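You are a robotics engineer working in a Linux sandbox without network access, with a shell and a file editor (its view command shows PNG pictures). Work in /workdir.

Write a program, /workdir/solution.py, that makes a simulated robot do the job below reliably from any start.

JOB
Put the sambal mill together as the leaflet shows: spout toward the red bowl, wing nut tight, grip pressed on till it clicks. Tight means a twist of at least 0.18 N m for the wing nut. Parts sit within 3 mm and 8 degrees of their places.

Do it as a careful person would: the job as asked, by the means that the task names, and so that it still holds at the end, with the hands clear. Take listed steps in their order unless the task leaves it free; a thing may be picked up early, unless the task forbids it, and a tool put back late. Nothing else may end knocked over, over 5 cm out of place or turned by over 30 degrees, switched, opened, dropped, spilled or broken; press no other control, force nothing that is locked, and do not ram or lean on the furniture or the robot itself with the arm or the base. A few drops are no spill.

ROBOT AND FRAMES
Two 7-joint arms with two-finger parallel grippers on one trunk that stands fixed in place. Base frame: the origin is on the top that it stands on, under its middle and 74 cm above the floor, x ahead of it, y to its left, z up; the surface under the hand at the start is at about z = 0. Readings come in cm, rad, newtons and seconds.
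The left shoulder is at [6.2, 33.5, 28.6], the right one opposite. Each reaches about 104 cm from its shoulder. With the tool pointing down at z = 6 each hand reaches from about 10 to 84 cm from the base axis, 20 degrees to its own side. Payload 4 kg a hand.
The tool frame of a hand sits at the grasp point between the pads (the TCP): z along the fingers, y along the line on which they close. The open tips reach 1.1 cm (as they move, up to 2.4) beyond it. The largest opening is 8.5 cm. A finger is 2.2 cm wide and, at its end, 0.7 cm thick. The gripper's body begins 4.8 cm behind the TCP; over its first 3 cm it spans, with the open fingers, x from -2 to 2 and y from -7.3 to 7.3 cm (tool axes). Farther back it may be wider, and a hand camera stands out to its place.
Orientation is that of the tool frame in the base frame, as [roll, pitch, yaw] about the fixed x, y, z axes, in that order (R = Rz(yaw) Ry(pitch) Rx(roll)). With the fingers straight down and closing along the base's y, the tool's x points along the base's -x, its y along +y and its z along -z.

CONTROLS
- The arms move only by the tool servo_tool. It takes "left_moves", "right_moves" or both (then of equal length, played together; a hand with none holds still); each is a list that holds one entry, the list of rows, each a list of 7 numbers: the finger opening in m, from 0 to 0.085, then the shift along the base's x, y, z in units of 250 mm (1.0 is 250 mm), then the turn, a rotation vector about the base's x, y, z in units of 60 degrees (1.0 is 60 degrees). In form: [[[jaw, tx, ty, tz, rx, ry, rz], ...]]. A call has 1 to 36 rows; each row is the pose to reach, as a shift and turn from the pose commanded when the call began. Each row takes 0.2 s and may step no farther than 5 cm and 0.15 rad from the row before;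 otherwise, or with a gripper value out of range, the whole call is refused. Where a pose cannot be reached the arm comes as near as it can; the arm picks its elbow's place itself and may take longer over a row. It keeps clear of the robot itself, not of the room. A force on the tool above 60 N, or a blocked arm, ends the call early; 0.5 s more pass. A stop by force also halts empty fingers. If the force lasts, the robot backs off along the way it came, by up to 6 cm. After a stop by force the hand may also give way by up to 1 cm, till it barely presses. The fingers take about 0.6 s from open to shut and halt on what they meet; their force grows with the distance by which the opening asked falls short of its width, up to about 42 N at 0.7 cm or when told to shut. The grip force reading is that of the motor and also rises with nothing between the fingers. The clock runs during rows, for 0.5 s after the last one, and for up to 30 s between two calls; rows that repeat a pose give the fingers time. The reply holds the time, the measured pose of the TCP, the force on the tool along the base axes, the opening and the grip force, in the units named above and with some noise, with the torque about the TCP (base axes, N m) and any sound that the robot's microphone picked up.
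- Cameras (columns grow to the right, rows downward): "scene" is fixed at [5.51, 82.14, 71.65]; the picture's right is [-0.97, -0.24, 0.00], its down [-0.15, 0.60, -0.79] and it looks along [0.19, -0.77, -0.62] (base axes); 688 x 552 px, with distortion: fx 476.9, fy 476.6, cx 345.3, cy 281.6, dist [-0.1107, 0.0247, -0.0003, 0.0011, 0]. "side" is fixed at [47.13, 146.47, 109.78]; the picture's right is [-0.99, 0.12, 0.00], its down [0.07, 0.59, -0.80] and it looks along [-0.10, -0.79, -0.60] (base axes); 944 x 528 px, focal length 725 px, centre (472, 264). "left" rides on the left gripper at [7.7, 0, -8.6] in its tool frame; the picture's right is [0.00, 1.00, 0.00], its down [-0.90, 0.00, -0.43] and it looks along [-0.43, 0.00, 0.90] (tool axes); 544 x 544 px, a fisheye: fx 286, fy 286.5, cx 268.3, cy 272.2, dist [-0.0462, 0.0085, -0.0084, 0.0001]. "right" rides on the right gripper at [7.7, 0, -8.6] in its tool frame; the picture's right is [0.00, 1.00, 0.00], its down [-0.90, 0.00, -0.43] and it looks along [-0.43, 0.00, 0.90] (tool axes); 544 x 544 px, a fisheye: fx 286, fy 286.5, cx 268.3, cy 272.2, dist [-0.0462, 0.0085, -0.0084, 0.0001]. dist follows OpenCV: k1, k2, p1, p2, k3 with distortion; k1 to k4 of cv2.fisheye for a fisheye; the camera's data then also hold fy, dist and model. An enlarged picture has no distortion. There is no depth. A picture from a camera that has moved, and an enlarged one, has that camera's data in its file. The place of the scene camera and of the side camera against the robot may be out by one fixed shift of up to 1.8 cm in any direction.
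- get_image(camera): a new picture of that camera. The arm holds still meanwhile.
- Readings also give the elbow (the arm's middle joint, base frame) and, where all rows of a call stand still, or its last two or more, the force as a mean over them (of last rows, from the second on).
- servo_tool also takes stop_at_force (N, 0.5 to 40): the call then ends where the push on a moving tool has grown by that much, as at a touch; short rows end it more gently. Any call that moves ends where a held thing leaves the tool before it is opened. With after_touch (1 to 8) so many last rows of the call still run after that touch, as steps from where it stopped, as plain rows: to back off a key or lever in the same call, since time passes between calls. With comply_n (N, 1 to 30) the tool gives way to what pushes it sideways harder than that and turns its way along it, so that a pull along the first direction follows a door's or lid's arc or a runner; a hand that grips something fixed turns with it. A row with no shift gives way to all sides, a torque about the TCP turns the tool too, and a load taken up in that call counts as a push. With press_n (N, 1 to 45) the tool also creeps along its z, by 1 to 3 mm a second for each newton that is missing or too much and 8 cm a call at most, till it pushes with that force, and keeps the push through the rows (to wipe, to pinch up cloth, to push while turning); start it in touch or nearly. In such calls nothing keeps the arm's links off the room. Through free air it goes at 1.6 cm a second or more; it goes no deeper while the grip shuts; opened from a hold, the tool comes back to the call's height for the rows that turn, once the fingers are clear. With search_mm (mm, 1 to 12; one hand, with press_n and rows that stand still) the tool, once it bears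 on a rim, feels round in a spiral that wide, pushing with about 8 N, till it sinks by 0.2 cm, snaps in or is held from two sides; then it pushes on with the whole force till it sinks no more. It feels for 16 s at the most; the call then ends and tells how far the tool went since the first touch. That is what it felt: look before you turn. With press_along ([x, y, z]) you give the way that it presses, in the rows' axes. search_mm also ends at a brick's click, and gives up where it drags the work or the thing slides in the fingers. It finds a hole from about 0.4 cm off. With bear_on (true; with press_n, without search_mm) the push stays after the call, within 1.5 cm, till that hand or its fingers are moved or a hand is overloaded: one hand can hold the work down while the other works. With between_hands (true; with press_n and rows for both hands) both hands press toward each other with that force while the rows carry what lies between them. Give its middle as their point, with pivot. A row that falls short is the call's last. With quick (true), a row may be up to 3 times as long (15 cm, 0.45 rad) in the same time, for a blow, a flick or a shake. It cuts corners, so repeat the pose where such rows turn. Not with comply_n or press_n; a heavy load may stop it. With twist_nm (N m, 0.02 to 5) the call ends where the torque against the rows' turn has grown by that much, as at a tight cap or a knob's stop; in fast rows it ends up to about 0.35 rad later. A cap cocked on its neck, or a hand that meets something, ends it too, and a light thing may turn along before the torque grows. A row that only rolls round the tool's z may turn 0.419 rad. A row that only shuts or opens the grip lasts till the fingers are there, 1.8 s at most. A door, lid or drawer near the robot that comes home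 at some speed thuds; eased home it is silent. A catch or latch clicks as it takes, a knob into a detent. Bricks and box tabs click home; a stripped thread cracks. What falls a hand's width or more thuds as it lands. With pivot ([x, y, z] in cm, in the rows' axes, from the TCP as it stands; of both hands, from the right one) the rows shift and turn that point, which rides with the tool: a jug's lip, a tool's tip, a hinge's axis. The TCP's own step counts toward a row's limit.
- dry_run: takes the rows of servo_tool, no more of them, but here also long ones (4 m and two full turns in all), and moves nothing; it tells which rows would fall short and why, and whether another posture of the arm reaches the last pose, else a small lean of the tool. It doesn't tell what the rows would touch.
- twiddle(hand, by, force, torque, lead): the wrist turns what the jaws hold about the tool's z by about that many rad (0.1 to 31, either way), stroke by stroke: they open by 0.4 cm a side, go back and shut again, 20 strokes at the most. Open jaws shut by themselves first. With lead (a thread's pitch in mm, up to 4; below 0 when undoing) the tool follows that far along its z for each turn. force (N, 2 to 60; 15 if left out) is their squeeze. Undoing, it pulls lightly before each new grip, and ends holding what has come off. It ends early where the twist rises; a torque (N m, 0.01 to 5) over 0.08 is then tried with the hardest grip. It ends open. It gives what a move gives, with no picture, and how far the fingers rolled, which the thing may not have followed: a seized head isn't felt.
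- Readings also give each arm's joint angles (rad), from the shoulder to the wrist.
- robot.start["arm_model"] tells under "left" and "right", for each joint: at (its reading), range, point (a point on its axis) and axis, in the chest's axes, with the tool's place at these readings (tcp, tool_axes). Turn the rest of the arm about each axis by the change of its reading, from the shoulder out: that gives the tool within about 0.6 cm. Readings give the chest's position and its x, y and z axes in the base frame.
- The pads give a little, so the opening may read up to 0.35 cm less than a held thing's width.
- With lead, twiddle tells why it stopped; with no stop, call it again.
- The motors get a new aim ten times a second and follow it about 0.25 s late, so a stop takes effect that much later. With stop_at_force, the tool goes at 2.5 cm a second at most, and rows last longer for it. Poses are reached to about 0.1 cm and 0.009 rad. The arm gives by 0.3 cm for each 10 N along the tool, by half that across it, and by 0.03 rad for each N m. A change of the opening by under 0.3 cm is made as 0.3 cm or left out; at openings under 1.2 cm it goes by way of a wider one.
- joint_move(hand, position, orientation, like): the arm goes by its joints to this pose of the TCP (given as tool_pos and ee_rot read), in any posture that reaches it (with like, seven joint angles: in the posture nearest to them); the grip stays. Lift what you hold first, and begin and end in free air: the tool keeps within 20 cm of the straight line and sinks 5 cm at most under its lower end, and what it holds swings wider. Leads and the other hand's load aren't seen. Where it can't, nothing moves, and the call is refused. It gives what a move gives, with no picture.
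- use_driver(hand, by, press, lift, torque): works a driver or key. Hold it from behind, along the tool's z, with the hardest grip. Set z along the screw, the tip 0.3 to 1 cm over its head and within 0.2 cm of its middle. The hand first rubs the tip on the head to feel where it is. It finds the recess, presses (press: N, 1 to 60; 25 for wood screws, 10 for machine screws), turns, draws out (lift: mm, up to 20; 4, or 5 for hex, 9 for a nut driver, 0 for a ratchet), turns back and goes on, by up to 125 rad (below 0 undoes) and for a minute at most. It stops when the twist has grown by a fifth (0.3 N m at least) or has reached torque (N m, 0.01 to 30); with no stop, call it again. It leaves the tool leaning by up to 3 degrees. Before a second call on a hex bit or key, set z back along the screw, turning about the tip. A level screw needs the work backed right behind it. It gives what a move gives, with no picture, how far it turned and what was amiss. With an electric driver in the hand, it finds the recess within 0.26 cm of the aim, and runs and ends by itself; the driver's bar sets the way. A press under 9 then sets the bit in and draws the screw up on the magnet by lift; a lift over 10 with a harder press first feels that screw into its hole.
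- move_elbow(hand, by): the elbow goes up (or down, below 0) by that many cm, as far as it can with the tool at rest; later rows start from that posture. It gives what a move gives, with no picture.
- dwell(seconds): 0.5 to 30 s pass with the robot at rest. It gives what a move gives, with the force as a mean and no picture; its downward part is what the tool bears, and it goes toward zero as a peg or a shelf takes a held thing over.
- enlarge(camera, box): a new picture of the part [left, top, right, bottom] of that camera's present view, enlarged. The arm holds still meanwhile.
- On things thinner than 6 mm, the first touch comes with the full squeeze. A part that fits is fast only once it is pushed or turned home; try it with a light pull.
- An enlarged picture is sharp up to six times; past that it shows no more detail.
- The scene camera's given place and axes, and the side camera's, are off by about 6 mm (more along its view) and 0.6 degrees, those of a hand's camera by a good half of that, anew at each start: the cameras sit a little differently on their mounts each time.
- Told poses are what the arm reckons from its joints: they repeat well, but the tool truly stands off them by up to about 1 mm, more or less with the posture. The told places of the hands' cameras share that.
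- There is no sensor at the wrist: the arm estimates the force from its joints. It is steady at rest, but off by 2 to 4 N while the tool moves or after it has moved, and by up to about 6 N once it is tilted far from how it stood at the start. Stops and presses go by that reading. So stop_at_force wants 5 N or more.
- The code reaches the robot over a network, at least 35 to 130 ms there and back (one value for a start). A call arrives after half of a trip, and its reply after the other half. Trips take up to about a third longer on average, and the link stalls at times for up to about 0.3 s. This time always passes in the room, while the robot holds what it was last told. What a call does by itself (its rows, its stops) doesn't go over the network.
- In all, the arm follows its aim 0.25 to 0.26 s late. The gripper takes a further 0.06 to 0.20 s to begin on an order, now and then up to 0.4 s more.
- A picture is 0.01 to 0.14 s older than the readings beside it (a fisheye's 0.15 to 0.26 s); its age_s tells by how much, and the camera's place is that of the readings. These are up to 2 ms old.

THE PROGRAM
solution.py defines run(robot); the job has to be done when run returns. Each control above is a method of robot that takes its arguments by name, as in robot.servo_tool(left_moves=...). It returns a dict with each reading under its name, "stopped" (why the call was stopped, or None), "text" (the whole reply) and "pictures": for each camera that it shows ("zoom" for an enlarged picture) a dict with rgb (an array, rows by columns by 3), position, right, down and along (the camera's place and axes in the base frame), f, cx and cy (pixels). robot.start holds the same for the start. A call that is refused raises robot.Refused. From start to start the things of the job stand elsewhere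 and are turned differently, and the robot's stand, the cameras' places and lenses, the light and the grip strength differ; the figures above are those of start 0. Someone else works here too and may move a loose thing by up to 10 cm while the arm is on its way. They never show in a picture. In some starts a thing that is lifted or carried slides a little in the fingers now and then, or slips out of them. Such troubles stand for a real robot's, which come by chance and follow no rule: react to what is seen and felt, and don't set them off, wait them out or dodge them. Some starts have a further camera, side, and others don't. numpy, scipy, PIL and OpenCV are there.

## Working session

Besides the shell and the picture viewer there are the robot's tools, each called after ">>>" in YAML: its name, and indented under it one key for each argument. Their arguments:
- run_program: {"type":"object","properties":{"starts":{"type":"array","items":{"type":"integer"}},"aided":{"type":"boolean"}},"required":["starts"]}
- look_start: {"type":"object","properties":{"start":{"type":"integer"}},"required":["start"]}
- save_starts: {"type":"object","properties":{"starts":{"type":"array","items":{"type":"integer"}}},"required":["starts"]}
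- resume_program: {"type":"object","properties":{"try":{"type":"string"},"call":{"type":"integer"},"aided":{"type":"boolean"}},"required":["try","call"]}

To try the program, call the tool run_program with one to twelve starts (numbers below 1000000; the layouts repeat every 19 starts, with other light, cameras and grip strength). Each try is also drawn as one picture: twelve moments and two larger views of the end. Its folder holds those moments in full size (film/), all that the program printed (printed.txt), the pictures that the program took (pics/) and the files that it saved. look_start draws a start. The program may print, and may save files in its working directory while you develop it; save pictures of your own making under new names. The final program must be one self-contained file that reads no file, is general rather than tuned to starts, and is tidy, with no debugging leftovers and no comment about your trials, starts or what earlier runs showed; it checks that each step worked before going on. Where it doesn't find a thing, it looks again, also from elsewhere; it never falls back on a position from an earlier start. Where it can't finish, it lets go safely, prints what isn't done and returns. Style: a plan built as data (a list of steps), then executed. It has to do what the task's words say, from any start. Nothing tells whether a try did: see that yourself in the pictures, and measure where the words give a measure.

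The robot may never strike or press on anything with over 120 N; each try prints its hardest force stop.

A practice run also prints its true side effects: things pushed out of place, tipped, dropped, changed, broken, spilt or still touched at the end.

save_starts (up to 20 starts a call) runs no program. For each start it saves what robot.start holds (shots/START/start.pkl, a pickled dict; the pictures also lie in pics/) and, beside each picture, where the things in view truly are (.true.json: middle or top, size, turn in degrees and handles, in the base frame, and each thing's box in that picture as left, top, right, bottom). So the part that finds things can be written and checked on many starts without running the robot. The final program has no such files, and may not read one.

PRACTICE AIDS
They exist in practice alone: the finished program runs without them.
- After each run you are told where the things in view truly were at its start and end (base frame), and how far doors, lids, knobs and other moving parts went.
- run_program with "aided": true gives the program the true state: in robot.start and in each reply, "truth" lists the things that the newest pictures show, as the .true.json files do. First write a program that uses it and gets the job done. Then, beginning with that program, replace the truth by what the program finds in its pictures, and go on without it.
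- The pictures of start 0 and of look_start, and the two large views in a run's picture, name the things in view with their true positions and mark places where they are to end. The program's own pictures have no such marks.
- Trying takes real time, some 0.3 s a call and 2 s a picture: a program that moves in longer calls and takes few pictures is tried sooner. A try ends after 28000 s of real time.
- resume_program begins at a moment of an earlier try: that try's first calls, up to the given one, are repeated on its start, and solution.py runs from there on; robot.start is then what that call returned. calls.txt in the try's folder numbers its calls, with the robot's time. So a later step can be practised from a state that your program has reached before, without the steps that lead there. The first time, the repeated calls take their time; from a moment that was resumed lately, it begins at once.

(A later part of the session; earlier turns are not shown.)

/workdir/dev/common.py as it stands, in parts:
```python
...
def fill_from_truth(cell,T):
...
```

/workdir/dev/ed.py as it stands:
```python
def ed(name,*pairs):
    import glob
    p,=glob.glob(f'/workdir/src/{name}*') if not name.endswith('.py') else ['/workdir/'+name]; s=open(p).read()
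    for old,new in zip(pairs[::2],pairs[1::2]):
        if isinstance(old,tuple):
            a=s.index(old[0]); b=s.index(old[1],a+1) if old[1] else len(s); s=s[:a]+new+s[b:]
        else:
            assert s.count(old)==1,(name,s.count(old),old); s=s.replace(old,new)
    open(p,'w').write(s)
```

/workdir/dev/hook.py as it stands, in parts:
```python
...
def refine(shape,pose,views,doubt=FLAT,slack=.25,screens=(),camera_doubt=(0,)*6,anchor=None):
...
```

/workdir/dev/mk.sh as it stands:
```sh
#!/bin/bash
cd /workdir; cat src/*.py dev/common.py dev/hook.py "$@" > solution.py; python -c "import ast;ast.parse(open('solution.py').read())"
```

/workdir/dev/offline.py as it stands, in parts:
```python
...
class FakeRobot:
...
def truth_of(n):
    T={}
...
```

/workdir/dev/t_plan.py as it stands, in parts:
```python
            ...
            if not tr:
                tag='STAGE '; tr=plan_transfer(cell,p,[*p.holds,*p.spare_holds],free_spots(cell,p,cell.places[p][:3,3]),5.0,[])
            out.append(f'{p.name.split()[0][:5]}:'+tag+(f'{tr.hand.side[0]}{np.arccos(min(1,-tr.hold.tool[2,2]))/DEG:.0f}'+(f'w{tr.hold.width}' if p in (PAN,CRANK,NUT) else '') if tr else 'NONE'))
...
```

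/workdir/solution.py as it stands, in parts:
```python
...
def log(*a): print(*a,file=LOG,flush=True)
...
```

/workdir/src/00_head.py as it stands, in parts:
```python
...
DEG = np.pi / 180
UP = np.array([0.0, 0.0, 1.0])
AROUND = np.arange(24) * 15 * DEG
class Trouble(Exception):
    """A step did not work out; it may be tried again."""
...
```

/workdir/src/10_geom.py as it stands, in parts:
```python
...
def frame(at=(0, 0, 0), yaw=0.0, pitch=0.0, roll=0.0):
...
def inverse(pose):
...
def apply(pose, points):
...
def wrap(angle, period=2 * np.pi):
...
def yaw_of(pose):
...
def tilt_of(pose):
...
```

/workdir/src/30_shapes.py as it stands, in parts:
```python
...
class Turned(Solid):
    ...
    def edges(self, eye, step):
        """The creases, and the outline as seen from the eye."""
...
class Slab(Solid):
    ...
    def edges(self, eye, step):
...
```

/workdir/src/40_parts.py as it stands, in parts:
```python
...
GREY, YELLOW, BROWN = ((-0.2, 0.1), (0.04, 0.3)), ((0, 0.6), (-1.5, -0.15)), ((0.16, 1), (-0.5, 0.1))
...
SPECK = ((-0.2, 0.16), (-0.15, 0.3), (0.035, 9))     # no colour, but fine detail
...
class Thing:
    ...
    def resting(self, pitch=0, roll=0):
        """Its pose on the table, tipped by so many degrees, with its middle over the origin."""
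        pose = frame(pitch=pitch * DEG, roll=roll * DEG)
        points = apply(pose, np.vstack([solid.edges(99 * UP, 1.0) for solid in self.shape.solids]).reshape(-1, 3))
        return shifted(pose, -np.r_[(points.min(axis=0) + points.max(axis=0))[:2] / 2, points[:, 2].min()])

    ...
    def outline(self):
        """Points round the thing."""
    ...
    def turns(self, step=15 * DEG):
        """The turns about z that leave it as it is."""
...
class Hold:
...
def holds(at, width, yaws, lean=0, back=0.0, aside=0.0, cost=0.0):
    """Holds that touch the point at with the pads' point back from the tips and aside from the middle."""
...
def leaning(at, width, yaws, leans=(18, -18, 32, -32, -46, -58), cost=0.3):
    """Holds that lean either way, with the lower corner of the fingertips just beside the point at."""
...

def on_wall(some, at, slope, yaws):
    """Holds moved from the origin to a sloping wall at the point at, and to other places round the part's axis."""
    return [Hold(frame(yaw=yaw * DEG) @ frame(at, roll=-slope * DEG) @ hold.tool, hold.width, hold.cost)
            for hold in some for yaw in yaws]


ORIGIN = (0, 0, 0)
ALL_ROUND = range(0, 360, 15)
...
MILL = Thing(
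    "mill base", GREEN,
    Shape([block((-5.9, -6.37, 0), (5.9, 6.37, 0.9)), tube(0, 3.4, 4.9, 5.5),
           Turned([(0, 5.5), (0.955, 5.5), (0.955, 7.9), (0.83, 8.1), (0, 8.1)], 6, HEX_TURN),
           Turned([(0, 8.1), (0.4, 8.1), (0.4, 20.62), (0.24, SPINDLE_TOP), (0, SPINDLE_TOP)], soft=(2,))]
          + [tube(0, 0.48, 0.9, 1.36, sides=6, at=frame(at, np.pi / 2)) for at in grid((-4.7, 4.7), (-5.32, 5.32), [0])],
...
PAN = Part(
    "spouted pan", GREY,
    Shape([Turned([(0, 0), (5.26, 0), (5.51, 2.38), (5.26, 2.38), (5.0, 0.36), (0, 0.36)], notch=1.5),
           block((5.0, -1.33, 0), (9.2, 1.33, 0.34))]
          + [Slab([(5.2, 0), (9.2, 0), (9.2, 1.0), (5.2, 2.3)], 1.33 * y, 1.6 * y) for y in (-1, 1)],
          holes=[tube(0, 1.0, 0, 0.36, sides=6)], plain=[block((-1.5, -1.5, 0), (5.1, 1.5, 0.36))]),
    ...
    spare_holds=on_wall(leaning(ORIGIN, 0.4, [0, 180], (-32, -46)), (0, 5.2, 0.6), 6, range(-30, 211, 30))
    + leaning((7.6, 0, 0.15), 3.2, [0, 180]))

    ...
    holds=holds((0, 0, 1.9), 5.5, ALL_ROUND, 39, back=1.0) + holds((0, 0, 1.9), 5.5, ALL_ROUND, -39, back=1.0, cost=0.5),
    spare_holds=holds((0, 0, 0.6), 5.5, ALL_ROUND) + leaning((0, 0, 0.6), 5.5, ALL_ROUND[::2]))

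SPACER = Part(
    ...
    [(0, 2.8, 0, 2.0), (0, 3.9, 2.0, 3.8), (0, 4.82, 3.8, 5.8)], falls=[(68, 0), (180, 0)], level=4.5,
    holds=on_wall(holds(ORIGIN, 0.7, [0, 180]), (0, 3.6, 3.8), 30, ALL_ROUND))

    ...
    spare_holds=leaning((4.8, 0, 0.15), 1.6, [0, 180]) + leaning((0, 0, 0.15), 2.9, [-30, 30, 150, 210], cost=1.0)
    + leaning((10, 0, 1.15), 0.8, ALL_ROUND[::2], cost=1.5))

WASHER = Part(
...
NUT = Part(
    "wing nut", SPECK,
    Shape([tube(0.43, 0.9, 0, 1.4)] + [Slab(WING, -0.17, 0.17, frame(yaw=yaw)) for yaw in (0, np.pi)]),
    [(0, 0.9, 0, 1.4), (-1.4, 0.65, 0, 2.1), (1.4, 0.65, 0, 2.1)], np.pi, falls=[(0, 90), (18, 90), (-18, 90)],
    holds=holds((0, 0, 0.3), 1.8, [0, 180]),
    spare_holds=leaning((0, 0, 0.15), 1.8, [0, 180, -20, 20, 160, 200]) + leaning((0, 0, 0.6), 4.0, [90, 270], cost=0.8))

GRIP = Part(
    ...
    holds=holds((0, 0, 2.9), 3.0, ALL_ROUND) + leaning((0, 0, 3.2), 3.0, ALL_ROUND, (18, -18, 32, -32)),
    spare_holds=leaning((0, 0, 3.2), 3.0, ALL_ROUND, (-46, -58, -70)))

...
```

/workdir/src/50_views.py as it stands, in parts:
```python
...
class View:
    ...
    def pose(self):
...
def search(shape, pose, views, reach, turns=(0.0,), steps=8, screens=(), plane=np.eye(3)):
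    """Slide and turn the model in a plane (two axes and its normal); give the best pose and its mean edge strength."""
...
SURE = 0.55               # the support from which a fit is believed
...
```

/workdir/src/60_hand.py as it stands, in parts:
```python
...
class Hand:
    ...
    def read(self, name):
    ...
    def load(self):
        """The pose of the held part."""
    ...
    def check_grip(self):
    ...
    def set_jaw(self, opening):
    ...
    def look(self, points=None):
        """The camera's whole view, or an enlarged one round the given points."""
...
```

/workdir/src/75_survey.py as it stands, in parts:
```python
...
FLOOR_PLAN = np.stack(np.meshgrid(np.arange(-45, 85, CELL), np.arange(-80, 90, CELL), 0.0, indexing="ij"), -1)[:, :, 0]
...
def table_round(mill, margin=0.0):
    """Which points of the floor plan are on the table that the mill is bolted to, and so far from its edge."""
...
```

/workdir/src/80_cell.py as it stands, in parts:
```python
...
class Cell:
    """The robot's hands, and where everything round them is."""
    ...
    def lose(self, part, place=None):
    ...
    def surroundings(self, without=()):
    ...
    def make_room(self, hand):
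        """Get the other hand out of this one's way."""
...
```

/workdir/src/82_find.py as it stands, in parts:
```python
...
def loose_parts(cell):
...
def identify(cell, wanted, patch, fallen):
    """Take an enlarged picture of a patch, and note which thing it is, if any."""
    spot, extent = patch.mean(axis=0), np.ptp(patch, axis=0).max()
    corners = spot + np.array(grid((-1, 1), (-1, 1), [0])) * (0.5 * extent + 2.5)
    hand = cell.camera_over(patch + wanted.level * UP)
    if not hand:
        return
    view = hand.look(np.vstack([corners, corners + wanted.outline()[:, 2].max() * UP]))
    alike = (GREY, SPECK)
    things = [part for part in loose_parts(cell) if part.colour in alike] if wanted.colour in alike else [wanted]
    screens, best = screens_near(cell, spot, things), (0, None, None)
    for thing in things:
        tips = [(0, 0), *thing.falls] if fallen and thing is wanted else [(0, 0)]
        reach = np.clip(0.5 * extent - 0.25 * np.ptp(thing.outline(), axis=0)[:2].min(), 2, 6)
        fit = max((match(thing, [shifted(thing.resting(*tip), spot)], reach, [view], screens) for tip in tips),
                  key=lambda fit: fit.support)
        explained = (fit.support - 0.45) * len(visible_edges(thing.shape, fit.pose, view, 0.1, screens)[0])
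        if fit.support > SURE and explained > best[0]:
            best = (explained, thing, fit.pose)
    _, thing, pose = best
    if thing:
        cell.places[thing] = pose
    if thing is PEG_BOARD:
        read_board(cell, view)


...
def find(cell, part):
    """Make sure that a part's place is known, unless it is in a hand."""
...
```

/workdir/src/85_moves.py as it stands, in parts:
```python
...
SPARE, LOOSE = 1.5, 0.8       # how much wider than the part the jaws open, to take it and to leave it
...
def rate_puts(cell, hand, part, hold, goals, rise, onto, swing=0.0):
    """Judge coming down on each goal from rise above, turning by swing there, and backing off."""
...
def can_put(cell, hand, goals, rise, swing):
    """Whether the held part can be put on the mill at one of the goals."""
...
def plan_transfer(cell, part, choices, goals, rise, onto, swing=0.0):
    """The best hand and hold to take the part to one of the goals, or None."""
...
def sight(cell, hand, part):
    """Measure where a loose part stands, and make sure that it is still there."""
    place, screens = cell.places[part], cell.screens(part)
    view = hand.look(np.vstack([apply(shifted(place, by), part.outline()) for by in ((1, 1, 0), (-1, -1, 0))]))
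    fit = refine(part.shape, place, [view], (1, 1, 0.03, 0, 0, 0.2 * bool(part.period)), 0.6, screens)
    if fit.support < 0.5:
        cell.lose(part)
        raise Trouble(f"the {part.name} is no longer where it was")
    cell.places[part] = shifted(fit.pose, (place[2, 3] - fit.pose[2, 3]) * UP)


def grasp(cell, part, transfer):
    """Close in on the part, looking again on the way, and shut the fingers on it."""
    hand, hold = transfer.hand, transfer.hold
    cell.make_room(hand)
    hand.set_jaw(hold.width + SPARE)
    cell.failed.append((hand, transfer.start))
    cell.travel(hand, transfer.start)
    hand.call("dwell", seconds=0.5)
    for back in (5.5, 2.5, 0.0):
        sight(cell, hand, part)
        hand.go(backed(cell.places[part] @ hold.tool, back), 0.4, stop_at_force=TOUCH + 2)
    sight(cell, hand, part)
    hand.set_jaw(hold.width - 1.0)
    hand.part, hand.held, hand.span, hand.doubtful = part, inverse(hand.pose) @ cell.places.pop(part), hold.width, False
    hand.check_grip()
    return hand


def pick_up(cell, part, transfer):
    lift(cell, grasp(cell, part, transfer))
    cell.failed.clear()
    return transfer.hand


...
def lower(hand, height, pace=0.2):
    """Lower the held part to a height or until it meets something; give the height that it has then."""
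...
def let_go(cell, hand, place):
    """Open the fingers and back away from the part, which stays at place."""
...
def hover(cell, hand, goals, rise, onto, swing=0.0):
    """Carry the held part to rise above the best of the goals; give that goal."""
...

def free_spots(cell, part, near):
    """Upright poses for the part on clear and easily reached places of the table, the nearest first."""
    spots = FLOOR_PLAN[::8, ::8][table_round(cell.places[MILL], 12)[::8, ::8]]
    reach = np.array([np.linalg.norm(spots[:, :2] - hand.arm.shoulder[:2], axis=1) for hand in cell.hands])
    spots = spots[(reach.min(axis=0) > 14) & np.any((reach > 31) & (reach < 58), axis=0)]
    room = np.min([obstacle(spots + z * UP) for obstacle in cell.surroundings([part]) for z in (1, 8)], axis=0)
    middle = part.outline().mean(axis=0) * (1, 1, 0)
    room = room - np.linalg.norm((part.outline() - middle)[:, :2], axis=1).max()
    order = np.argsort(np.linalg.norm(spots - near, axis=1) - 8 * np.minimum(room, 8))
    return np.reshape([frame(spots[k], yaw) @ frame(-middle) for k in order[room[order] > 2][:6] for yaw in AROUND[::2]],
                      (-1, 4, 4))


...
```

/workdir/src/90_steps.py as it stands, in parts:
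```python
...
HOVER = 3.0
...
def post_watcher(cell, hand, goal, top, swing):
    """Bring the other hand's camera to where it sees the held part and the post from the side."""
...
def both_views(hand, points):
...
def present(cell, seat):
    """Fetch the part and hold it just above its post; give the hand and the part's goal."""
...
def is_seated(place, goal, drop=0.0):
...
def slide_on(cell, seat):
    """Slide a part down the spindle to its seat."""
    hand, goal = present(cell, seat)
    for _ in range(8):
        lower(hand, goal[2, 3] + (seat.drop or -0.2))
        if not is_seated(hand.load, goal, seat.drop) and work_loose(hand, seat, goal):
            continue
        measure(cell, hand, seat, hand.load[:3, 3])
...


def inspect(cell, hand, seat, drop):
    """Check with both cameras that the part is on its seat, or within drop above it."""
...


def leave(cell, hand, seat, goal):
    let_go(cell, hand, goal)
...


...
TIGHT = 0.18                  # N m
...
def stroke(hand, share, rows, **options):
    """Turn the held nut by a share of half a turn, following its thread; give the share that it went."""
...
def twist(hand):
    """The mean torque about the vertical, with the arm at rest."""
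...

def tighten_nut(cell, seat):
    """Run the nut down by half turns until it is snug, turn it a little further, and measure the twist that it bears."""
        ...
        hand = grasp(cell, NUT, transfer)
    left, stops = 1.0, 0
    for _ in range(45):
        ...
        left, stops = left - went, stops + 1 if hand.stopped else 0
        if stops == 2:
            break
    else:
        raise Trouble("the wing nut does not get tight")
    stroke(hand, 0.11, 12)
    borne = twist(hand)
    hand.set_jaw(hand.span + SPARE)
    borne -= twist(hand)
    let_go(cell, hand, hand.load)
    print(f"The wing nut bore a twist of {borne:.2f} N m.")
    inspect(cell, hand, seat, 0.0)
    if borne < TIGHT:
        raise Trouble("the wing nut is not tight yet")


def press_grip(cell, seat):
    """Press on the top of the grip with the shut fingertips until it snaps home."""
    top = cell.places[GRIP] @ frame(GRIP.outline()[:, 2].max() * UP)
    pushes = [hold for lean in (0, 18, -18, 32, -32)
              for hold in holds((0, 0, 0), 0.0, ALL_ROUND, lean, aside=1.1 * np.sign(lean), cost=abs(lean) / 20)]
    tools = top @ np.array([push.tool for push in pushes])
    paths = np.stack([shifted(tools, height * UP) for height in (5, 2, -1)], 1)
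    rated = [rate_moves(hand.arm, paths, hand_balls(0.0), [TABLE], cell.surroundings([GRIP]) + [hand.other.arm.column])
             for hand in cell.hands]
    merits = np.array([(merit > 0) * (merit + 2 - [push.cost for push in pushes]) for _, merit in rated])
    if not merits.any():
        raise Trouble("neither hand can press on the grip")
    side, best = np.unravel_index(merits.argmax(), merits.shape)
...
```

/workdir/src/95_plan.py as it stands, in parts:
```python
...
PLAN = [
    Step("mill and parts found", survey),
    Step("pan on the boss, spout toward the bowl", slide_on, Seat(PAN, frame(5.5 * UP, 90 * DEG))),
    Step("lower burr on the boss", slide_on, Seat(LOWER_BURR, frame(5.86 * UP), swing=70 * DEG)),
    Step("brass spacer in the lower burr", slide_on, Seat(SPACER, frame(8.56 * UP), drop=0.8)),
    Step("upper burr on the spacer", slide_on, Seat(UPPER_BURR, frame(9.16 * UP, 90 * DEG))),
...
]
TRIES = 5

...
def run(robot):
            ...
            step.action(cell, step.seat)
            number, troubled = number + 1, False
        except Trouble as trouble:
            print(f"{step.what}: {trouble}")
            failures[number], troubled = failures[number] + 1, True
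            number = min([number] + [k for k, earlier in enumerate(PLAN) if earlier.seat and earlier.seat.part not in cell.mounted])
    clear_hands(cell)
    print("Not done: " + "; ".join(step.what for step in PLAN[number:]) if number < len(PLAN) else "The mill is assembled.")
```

View /tmp/m.jpg

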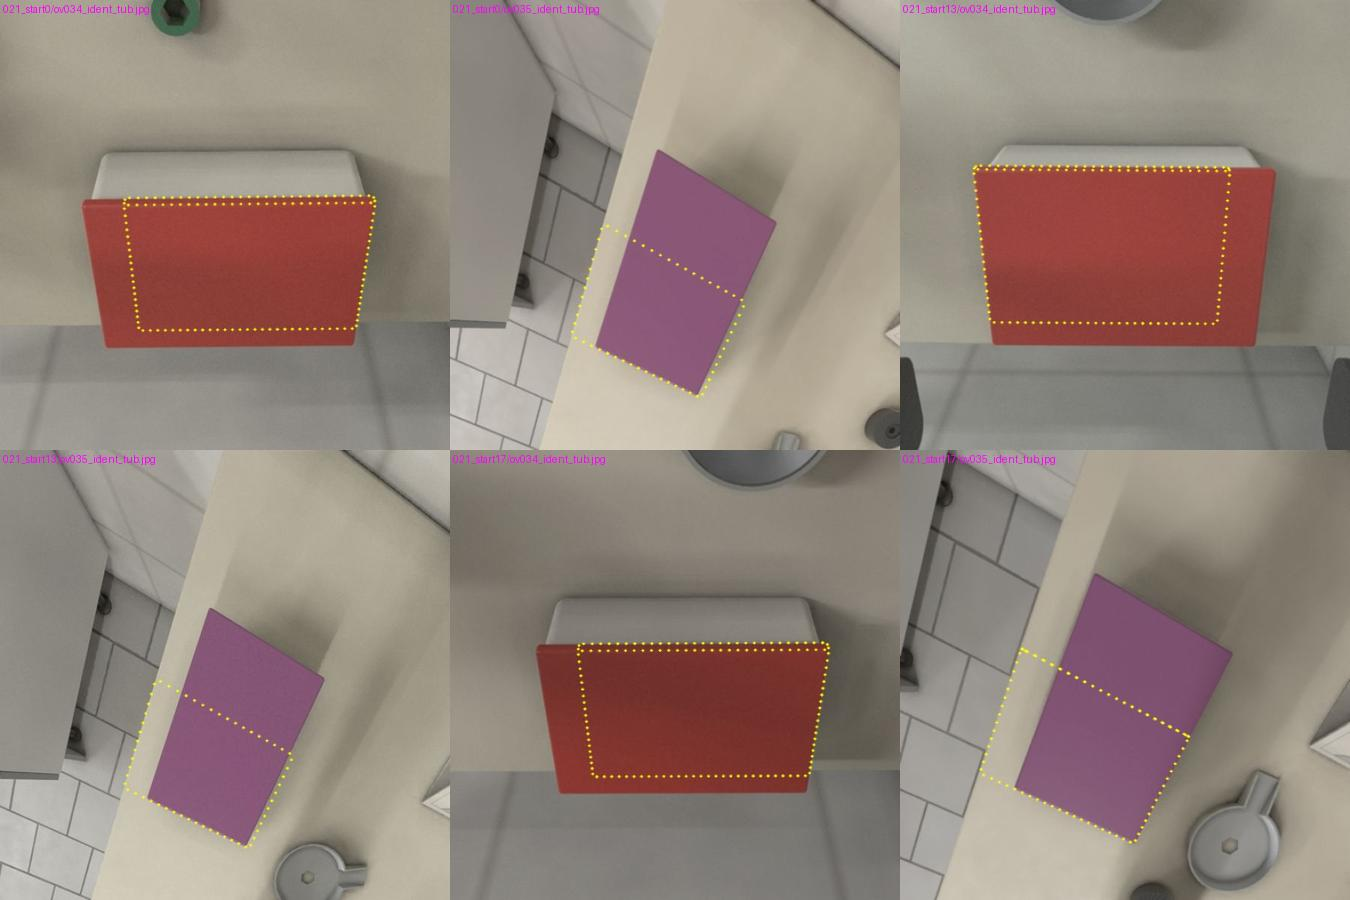

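```bash
cd /workdir; cat > /tmp/e.py <<'EOF'
exec(open('/workdir/dev/ed.py').read())
ed('40',
'''        points = apply(pose, np.vstack([solid.edges(99 * UP, 1.0) for solid in self.shape.solids]).reshape(-1, 3))
''','''        points = apply(pose, np.vstack([solid.edges(99 * UP, 1.0)[:, 0] for solid in self.shape.solids + self.shape.plain]))
''',
'''def on_wall(''','''def tumbling(at, width, yaws, back=0.6, leans=(35, 50, 65, 115, 130, 145)):
    """Holds for a fallen part, from above and from below in its own frame."""
    return [hold for lean in leans for sign in (1, -1) for aside in (0, 0.6, -0.6)
            for hold in holds(at, width, yaws, sign * lean, back, aside, cost=1 + abs(aside))]


def on_wall(''',
'''    + leaning((7.6, 0, 0.15), 3.2, [0, 180]))''','''    + leaning((7.6, 0, 0.15), 3.2, [0, 180]) + tumbling((7.6, 0, 0.8), 3.2, [0, 180], 1.0, (130, 145, 155)))''',
'''leaning((0, 0, 0.6), 5.5, ALL_ROUND[::2]))''','''leaning((0, 0, 0.6), 5.5, ALL_ROUND[::2])
    + tumbling((0, 0, 1.5), 5.5, range(0, 360, 45)))''',
'''(0, 3.6, 3.8), 30, ALL_ROUND))''','''(0, 3.6, 3.8), 30, ALL_ROUND),
    spare_holds=tumbling((0, 0, 1.0), 5.4, range(0, 360, 45)))''',
'''ALL_ROUND[::2], cost=1.5))''','''ALL_ROUND[::2], cost=1.5)
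    + [hold for slope in (90, -90) for hold in on_wall(holds(ORIGIN, 1.0, [0, 180], back=0.3), (4.5, 0, 0.5), slope, [0])])''',
'''leaning((0, 0, 0.6), 4.0, [90, 270], cost=0.8))''','''leaning((0, 0, 0.6), 4.0, [90, 270], cost=0.8)
    + tumbling((0, 0, 1.77), 4.0, [90, 270], 0.4, (35, 50, 65)))''',
'''(-46, -58, -70)))''','''(-46, -58, -70)) + tumbling((0, 0, 4.0), 3.0, [0, 180], 0.4, (35, 50, 65)))''')
ed('82',('    alike = (GREY, SPECK)','    screens, best ='),'''    rivals = [part for part in loose_parts(cell) if part.colour is GREY and wanted.colour in (GREY, SPECK)]
    things = list(dict.fromkeys([wanted] + rivals))
''',
'''    """Take an enlarged picture of a patch, and note which thing it is, if any."""''','''    """Take an enlarged picture of a patch, and note which thing it is, if any; the grey parts are told apart by shape."""''')
ed('85',
'''(1, 1, 0.03, 0, 0, 0.2 * bool(part.period)), 0.6, screens)''','''(1, 1, 0.03, 0, 0, 0.2 * can_turn), 0.6, screens)''',
'''    place, screens = cell.places[part], cell.screens(part)
    view = hand.look(np.vstack''','''    place, screens = cell.places[part], cell.screens(part)
    can_turn = bool(part.period or abs(place[2, 2]) < 0.99)
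    view = hand.look(np.vstack''',
('def free_spots',''),'''def free_spots(cell, part, near, rests):
    """Poses for the part, resting in the given ways, on clear and easily reached places of the table."""
    spots = FLOOR_PLAN[::8, ::8][table_round(cell.places[MILL], 12)[::8, ::8]]
    reach = np.array([np.linalg.norm(spots[:, :2] - hand.arm.shoulder[:2], axis=1) for hand in cell.hands])
    spots = spots[(reach.min(axis=0) > 14) & np.any((reach > 31) & (reach < 58), axis=0)]
    room = np.min([obstacle(spots + z * UP) for obstacle in cell.surroundings([part]) for z in (1, 8)], axis=0)
    room -= max(np.linalg.norm(apply(rest, part.outline())[:, :2], axis=1).max() for rest in rests)
    order = np.argsort(np.linalg.norm(spots - near, axis=1) - 8 * np.minimum(room, 8))
    return np.reshape([frame(spots[k], yaw) @ rest for k in order[room[order] > 2][:6] for yaw in AROUND[::2] for rest in rests],
                      (-1, 4, 4))


def ways_to_rest(part, pose):
    """Groups of ways to leave a part on the table, the best first: upright, about to fall upright, on its side, as it is."""
    tilt = tilt_of(pose) / DEG
    tips = [[(0, 0)]] + [[(turn, 0), (-turn, 0), (0, turn), (0, -turn)] for turn in (20, 32, 45, 90) if turn < tilt - 40]
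    groups = [[part.resting(*tip) for tip in group] for group in tips]
    return groups + [[part.resting(*tip) for tip in part.falls]] * bool(tilt > 45)


def set_down(cell, hand, goals):
    """Put the held part on the table, at one of the goals."""
    part, goal = hand.part, hover(cell, hand, goals, 5.0, [])
    lower(hand, goal[2, 3] + 2.5, 0.5)
    if lower(hand, goal[2, 3] - 0.15, 0.15) > goal[2, 3] + 2.4:
        raise Trouble(f"the {part.name} met something above the table")
    let_go(cell, hand, goal)
    if hand.doubtful or tilt_of(goal) > 0.1:
        cell.lose(part)


def put_aside(cell, hand):
    """Put the held part down wherever that can be done."""
    cell.make_room(hand)
    hold = Hold(inverse(hand.held), hand.span, 0)
    for rests in ways_to_rest(hand.part, frame(pitch=np.pi)):
        spots = free_spots(cell, hand.part, hand.load[:3, 3], rests)
        if rate_puts(cell, hand, hand.part, hold, spots, 5.0, [])[1].any():
            return set_down(cell, hand, spots)
    raise Trouble(f"there is no place to put the {hand.part.name} down")


def stage(cell, part):
    """Move a part to where it is easier to take; one that has fallen over is set upright, or nearer to that."""
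    place = cell.places[part]
    for rests in ways_to_rest(part, place):
        spots = free_spots(cell, part, place[:3, 3], rests)
        transfer = plan_transfer(cell, part, [*part.holds, *part.spare_holds], spots, 5.0, [])
        if transfer:
            return set_down(cell, pick_up(cell, part, transfer), spots)
    raise Trouble(f"neither hand can get at the {part.name}")


def take(cell, part, goals, rise, swing=0.0):
    """Get the part into a hand so that it can be put at one of the goals, by way of the table if need be."""
    for hand in cell.hands:
        if hand.part is part:
            if not hand.doubtful and can_put(cell, hand, goals, rise, swing):
                return hand
            put_aside(cell, hand)
    for _ in range(5):
        find(cell, part)
        transfer = plan_transfer(cell, part, part.holds, goals, rise, cell.mounted, swing)
        if transfer:
            return pick_up(cell, part, transfer)
        stage(cell, part)
    raise Trouble(f"the {part.name} cannot be taken in a way that suits the mill")


''',
'''    cell.failed.clear()
    return transfer.hand''','''    return transfer.hand''',
'''    hand.check_grip()
    return hand


def pick_up''','''    hand.check_grip()
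    cell.failed.pop()
    return hand


def pick_up''')
ed('90',
'''    """Slide a part down the spindle to its seat."""
    hand, goal = present(cell, seat)
''','''    """Slide a part down its post to its seat."""
    find(cell, seat.part)
    if seat.part in cell.places and is_home(cell, seat, cell.places[seat.part], seat.drop):
        return cell.mounted.append(seat.part)
    hand, goal = present(cell, seat)
''',
('def inspect(','def leave('),'''def is_home(cell, seat, place, drop):
    """Whether a part that is left at this place is on its seat, or within drop above it."""
    goal = cell.places[seat.base] @ seat.place
    return is_seated(place, goal, drop + 0.15) and (seat.part is not PAN or abs(wrap(yaw_of(place) - yaw_of(goal))) < 6 * DEG)


def inspect(cell, hand, seat, drop):
    """Check with both cameras, if need be from several places, that the part is on its seat or within drop above it."""
    part, guess = seat.part, cell.places[seat.part]
    goal, screens = cell.places[seat.base] @ seat.place, cell.screens(part)
    for watcher in (None, hand, hand.other, hand):
        if watcher:
            cell.failed.append((watcher.other, watcher.other.joints))
            post_watcher(cell, watcher, goal, goal[2, 3] + part.outline()[:, 2].max(), 0.0)
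        views = both_views(hand, apply(guess, part.outline() * 1.2))
        start = search(part.shape, guess, views, 0.2, np.arange(-45, 46, 5) * DEG, 2, screens)[0] if part is NUT else guess
        fit = refine(part.shape, start, views, (0.3, 0.3, 0.5, 0.05, 0.05, 0.1 * bool(part.period)), 0.6, screens)
        if fit.support > 0.42 and is_home(cell, seat, fit.pose, drop):
            turn = wrap(yaw_of(fit.pose) - yaw_of(goal), part.period or 2 * np.pi)
            cell.places[part] = goal @ frame(np.clip(fit.pose[2, 3] - goal[2, 3], 0, drop) * UP, turn)
            return
        if fit.support > SURE:
            cell.places[part] = fit.pose
            raise Trouble(f"the {part.name} is not on its seat")
    if part not in cell.mounted:
        cell.lose(part)
    raise Trouble(f"the {part.name} is not to be seen on its seat")


''',
('def tighten_nut','    left, stops = 1.0, 0'),'''def run_down(cell, hand, seat):
    """Turn the nut by half turns until it has twice in a row stood up to the twist."""
''',
('''        if stops == 2:
            break''','def press_grip'),'''        if stops == 2:
            return
    raise Trouble("the wing nut does not come to a stop")


def tighten_nut(cell, seat):
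    """Run the nut down, turn it a little further, and measure the twist that it bears."""
    hand = next((hand for hand in cell.hands if hand.part is NUT), None)
    if cell.twist < TIGHT:
        if not hand:
            transfer = plan_transfer(cell, NUT, NUT.holds, cell.places[NUT][None], HOVER, cell.mounted, seat.swing)
            if not transfer:
                raise Trouble("neither hand can turn the wing nut")
            hand = grasp(cell, NUT, transfer)
        run_down(cell, hand, seat)
        stroke(hand, 0.11, 12)
        loaded = twist(hand)
        hand.set_jaw(hand.span + SPARE)
        cell.twist = loaded - twist(hand)
        print(f"The wing nut bears a twist of {cell.twist:.2f} N m.")
        let_go(cell, hand, hand.load)
    inspect(cell, hand or cell.hands[0], seat, 0.0)
    if cell.twist < TIGHT:
        raise Trouble("the wing nut is not tight yet")


''')
ed('95','''            number, troubled = number + 1, False
''','''            number, troubled = number + 1, False
            cell.failed.clear()
''','''            failures[number], troubled = failures[number] + 1, True
''','''            failures[number], troubled = failures[number] + 1, True
            cell.failed += [(hand, hand.joints) for hand in cell.hands]
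''','TRIES = 5','TRIES = 7')
ed('dev/t_plan.py',"free_spots(cell,p,cell.places[p][:3,3])","free_spots(cell,p,cell.places[p][:3,3],[p.resting()])")
EOF
python /tmp/e.py
cat > dev/t_fall.py <<'EOF'
exec(open('/workdir/dev/offline.py').read())
rng=np.random.default_rng(int(sys.argv[1]))
seats=[s.seat for s in PLAN if s.action in (slide_on,start_nut)]
for n in map(int,sys.argv[1:]):
    cell=Cell(FakeRobot(n)); fill_from_truth(cell,truth_of(n))
    for s in seats:
        p=s.part; post=cell.places[s.post]
        goals=np.array([cell.places[s.base]@s.place@frame((0,0,s.drop),yaw=a) for a in (AROUND if s.swing else p.turns())]); rise=post[2,3]+s.top+3-goals[0][2,3]
        for tip in p.falls:
            t0=time.time(); sp=free_spots(cell,p,cell.places[MILL][:3,3]+rng.normal(0,15,3)*(1,1,0),[p.resting(*tip)]); cell.places[p]=sp[rng.integers(len(sp))]; out=[]
            for _ in range(4):
                tr=plan_transfer(cell,p,p.holds,goals,rise,list(cell.mounted),s.swing)
                if tr: out.append('MILL'); break
                for rests in ways_to_rest(p,cell.places[p]):
                    spots=free_spots(cell,p,cell.places[p][:3,3],rests); tr=plan_transfer(cell,p,[*p.holds,*p.spare_holds],spots,5.,[])
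                    if tr: break
                if not tr: out.append('STUCK'); break
                g=spots[rate_puts(cell,tr.hand,p,tr.hold,spots,5.,[])[1].argmax()]; tl=tilt_of(g)/DEG; out.append(f'{tl:.0f}(w{tr.hold.width},{np.arccos(np.clip(-tr.hold.tool[2,2],-1,1))/DEG:.0f})')
                cell.places[p]=g if tl>50 else frame(g[:3,3]*(1,1,0),yaw_of(g))
            print(n,p.name,tip,*out,f'{time.time()-t0:.0f}s',flush=True)
        cell.places[p]=goals[0]; cell.mounted.append(p)
EOF
(python dev/t_fall.py 0 > /tmp/a.txt 2>&1 & python dev/t_fall.py 7 > /tmp/b.txt 2>&1; wait); paste /tmp/a.txt /tmp/b.txt | column -t -s$'\t'
```

```text
bash: column: command not found
```

```bash
cd /workdir; cat /tmp/a.txt; echo; cat /tmp/b.txt; grep -n "def " src/85_moves.py src/90_steps.py | cut -d: -f3 | tr '\n' ' ' | cut -c1-1800
```

```text
0 spouted pan (180, 0) 90(w3.2,155) 0(w3.2,32) MILL 8s
0 lower burr (90, 0) MILL 0s
0 lower burr (180, 0) 90(w5.5,145) 45(w5.5,115) MILL 60s
0 brass spacer (90, 0) STUCK 5s
0 upper burr (104, 0) MILL 1s
0 hopper (68, 0) MILL 0s
0 hopper (180, 0) 90(w5.4,130) 0(w5.4,65) MILL 60s
0 crank (0, 90) 0(w0.8,58) MILL 2s
0 crank (0, -90) 45(w1.0,90) MILL 11s
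0 crank (-7, 180) STUCK 1s
0 nylon washer (90, 0) STUCK 5s
0 wing nut (0, 90) 20(w4.0,65) MILL 7s
0 wing nut (18, 90) STUCK 4s
0 wing nut (-18, 90) STUCK 0s
0 crank grip (86, 0) 0(w3.0,65) MILL 4s

7 spouted pan (180, 0) 45(w3.2,130) MILL 12s
7 lower burr (90, 0) MILL 0s
7 lower burr (180, 0) 90(w5.5,130) 0(w5.5,65) MILL 31s
7 brass spacer (90, 0) STUCK 9s
7 upper burr (104, 0) STUCK 1s
7 hopper (68, 0) MILL 0s
7 hopper (180, 0) 90(w5.4,145) 0(w5.4,65) MILL 60s
7 crank (0, 90) 45(w1.0,90) MILL 7s
7 crank (0, -90) 0(w0.8,58) MILL 2s
7 crank (-7, 180) STUCK 1s
7 nylon washer (90, 0) 0(w2.9,32) MILL 1s
7 wing nut (0, 90) 20(w4.0,65) MILL 8s
7 wing nut (18, 90) STUCK 2s
7 wing nut (-18, 90) STUCK 1s
7 crank grip (86, 0) 0(w3.0,70) MILL 2s
def backed(tools, distance) def rate_puts(cell, hand, part, hold, goals, rise, onto, swing=0.0) def can_put(cell, hand, goals, rise, swing) def plan_transfer(cell, part, choices, goals, rise, onto, swing=0.0) def sight(cell, hand, part) def grasp(cell, part, transfer) def pick_up(cell, part, transfer) def lift(cell, hand) def lower(hand, height, pace=0.2) def let_go(cell, hand, place) def back_away(hand) def hover(cell, hand, goals, rise, onto, swing=0.0) def free_spots(cell, part, near, rests) def ways_to_rest(part, pose) def set_down(cell, hand, goals) def put_aside(cell, hand) def stage(cell, part) def take(cell, part, goals, rise, swing=0.0) def post_watcher(cell, hand, goal, top, swing) def both_views(hand, points) def measure(cell, hand, seat, mouth, slid=False)     def fitted(guess, slack) def follow_base(cell, hand, seat, goal) def line_up(cell, hand, seat, goal, height)     def rise_to(gap) def present(cell, seat) def press_rows(hand, steps, force, **options) def feel_in(hand) def twist_in(hand, turns, sink) def work_loose(hand, seat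, goal) def is_seated(place, goal, drop=0.0) def slide_on(cell, seat) def is_home(cell, seat, place, drop) def inspect(cell, hand, seat, drop) def leave(cell, hand, seat, goal) def stroke(hand, share, rows, **options) def regrip(cell, hand) def start_nut(cell, seat) def twist(hand) def run_down(cell, hand, seat) def tighten_nut(cell, seat) def press_grip(cell, seat) 
```

```bash
cd /workdir; cat > dev/rep.py <<'EOF'
import sys,glob,re
for d in sorted(glob.glob(f'/workdir/runs/{sys.argv[1]}_*'),key=lambda s:int(s.split('start')[1])):
    n=int(d.split('start')[1]); L=open(d+'/log.txt').read().split('\n')
    print(f'-- {n} (layout {n%19})',[l.split('cpu')[-1] for l in L if l.startswith('==')][-1:])
    for l in L:
        if re.search('TROUBLE|BAD|REFUSED|heard: (?!snap)|tilt [1-9]',l) or ('TRUTH moved' in l and len(sys.argv)>2): print('   ',l.strip()[:190])
EOF
dev/mk.sh dev/h_log.py; python -m pyflakes solution.py 2>&1 | head -5
```

```text
python3.13: No module named pyflakes
```

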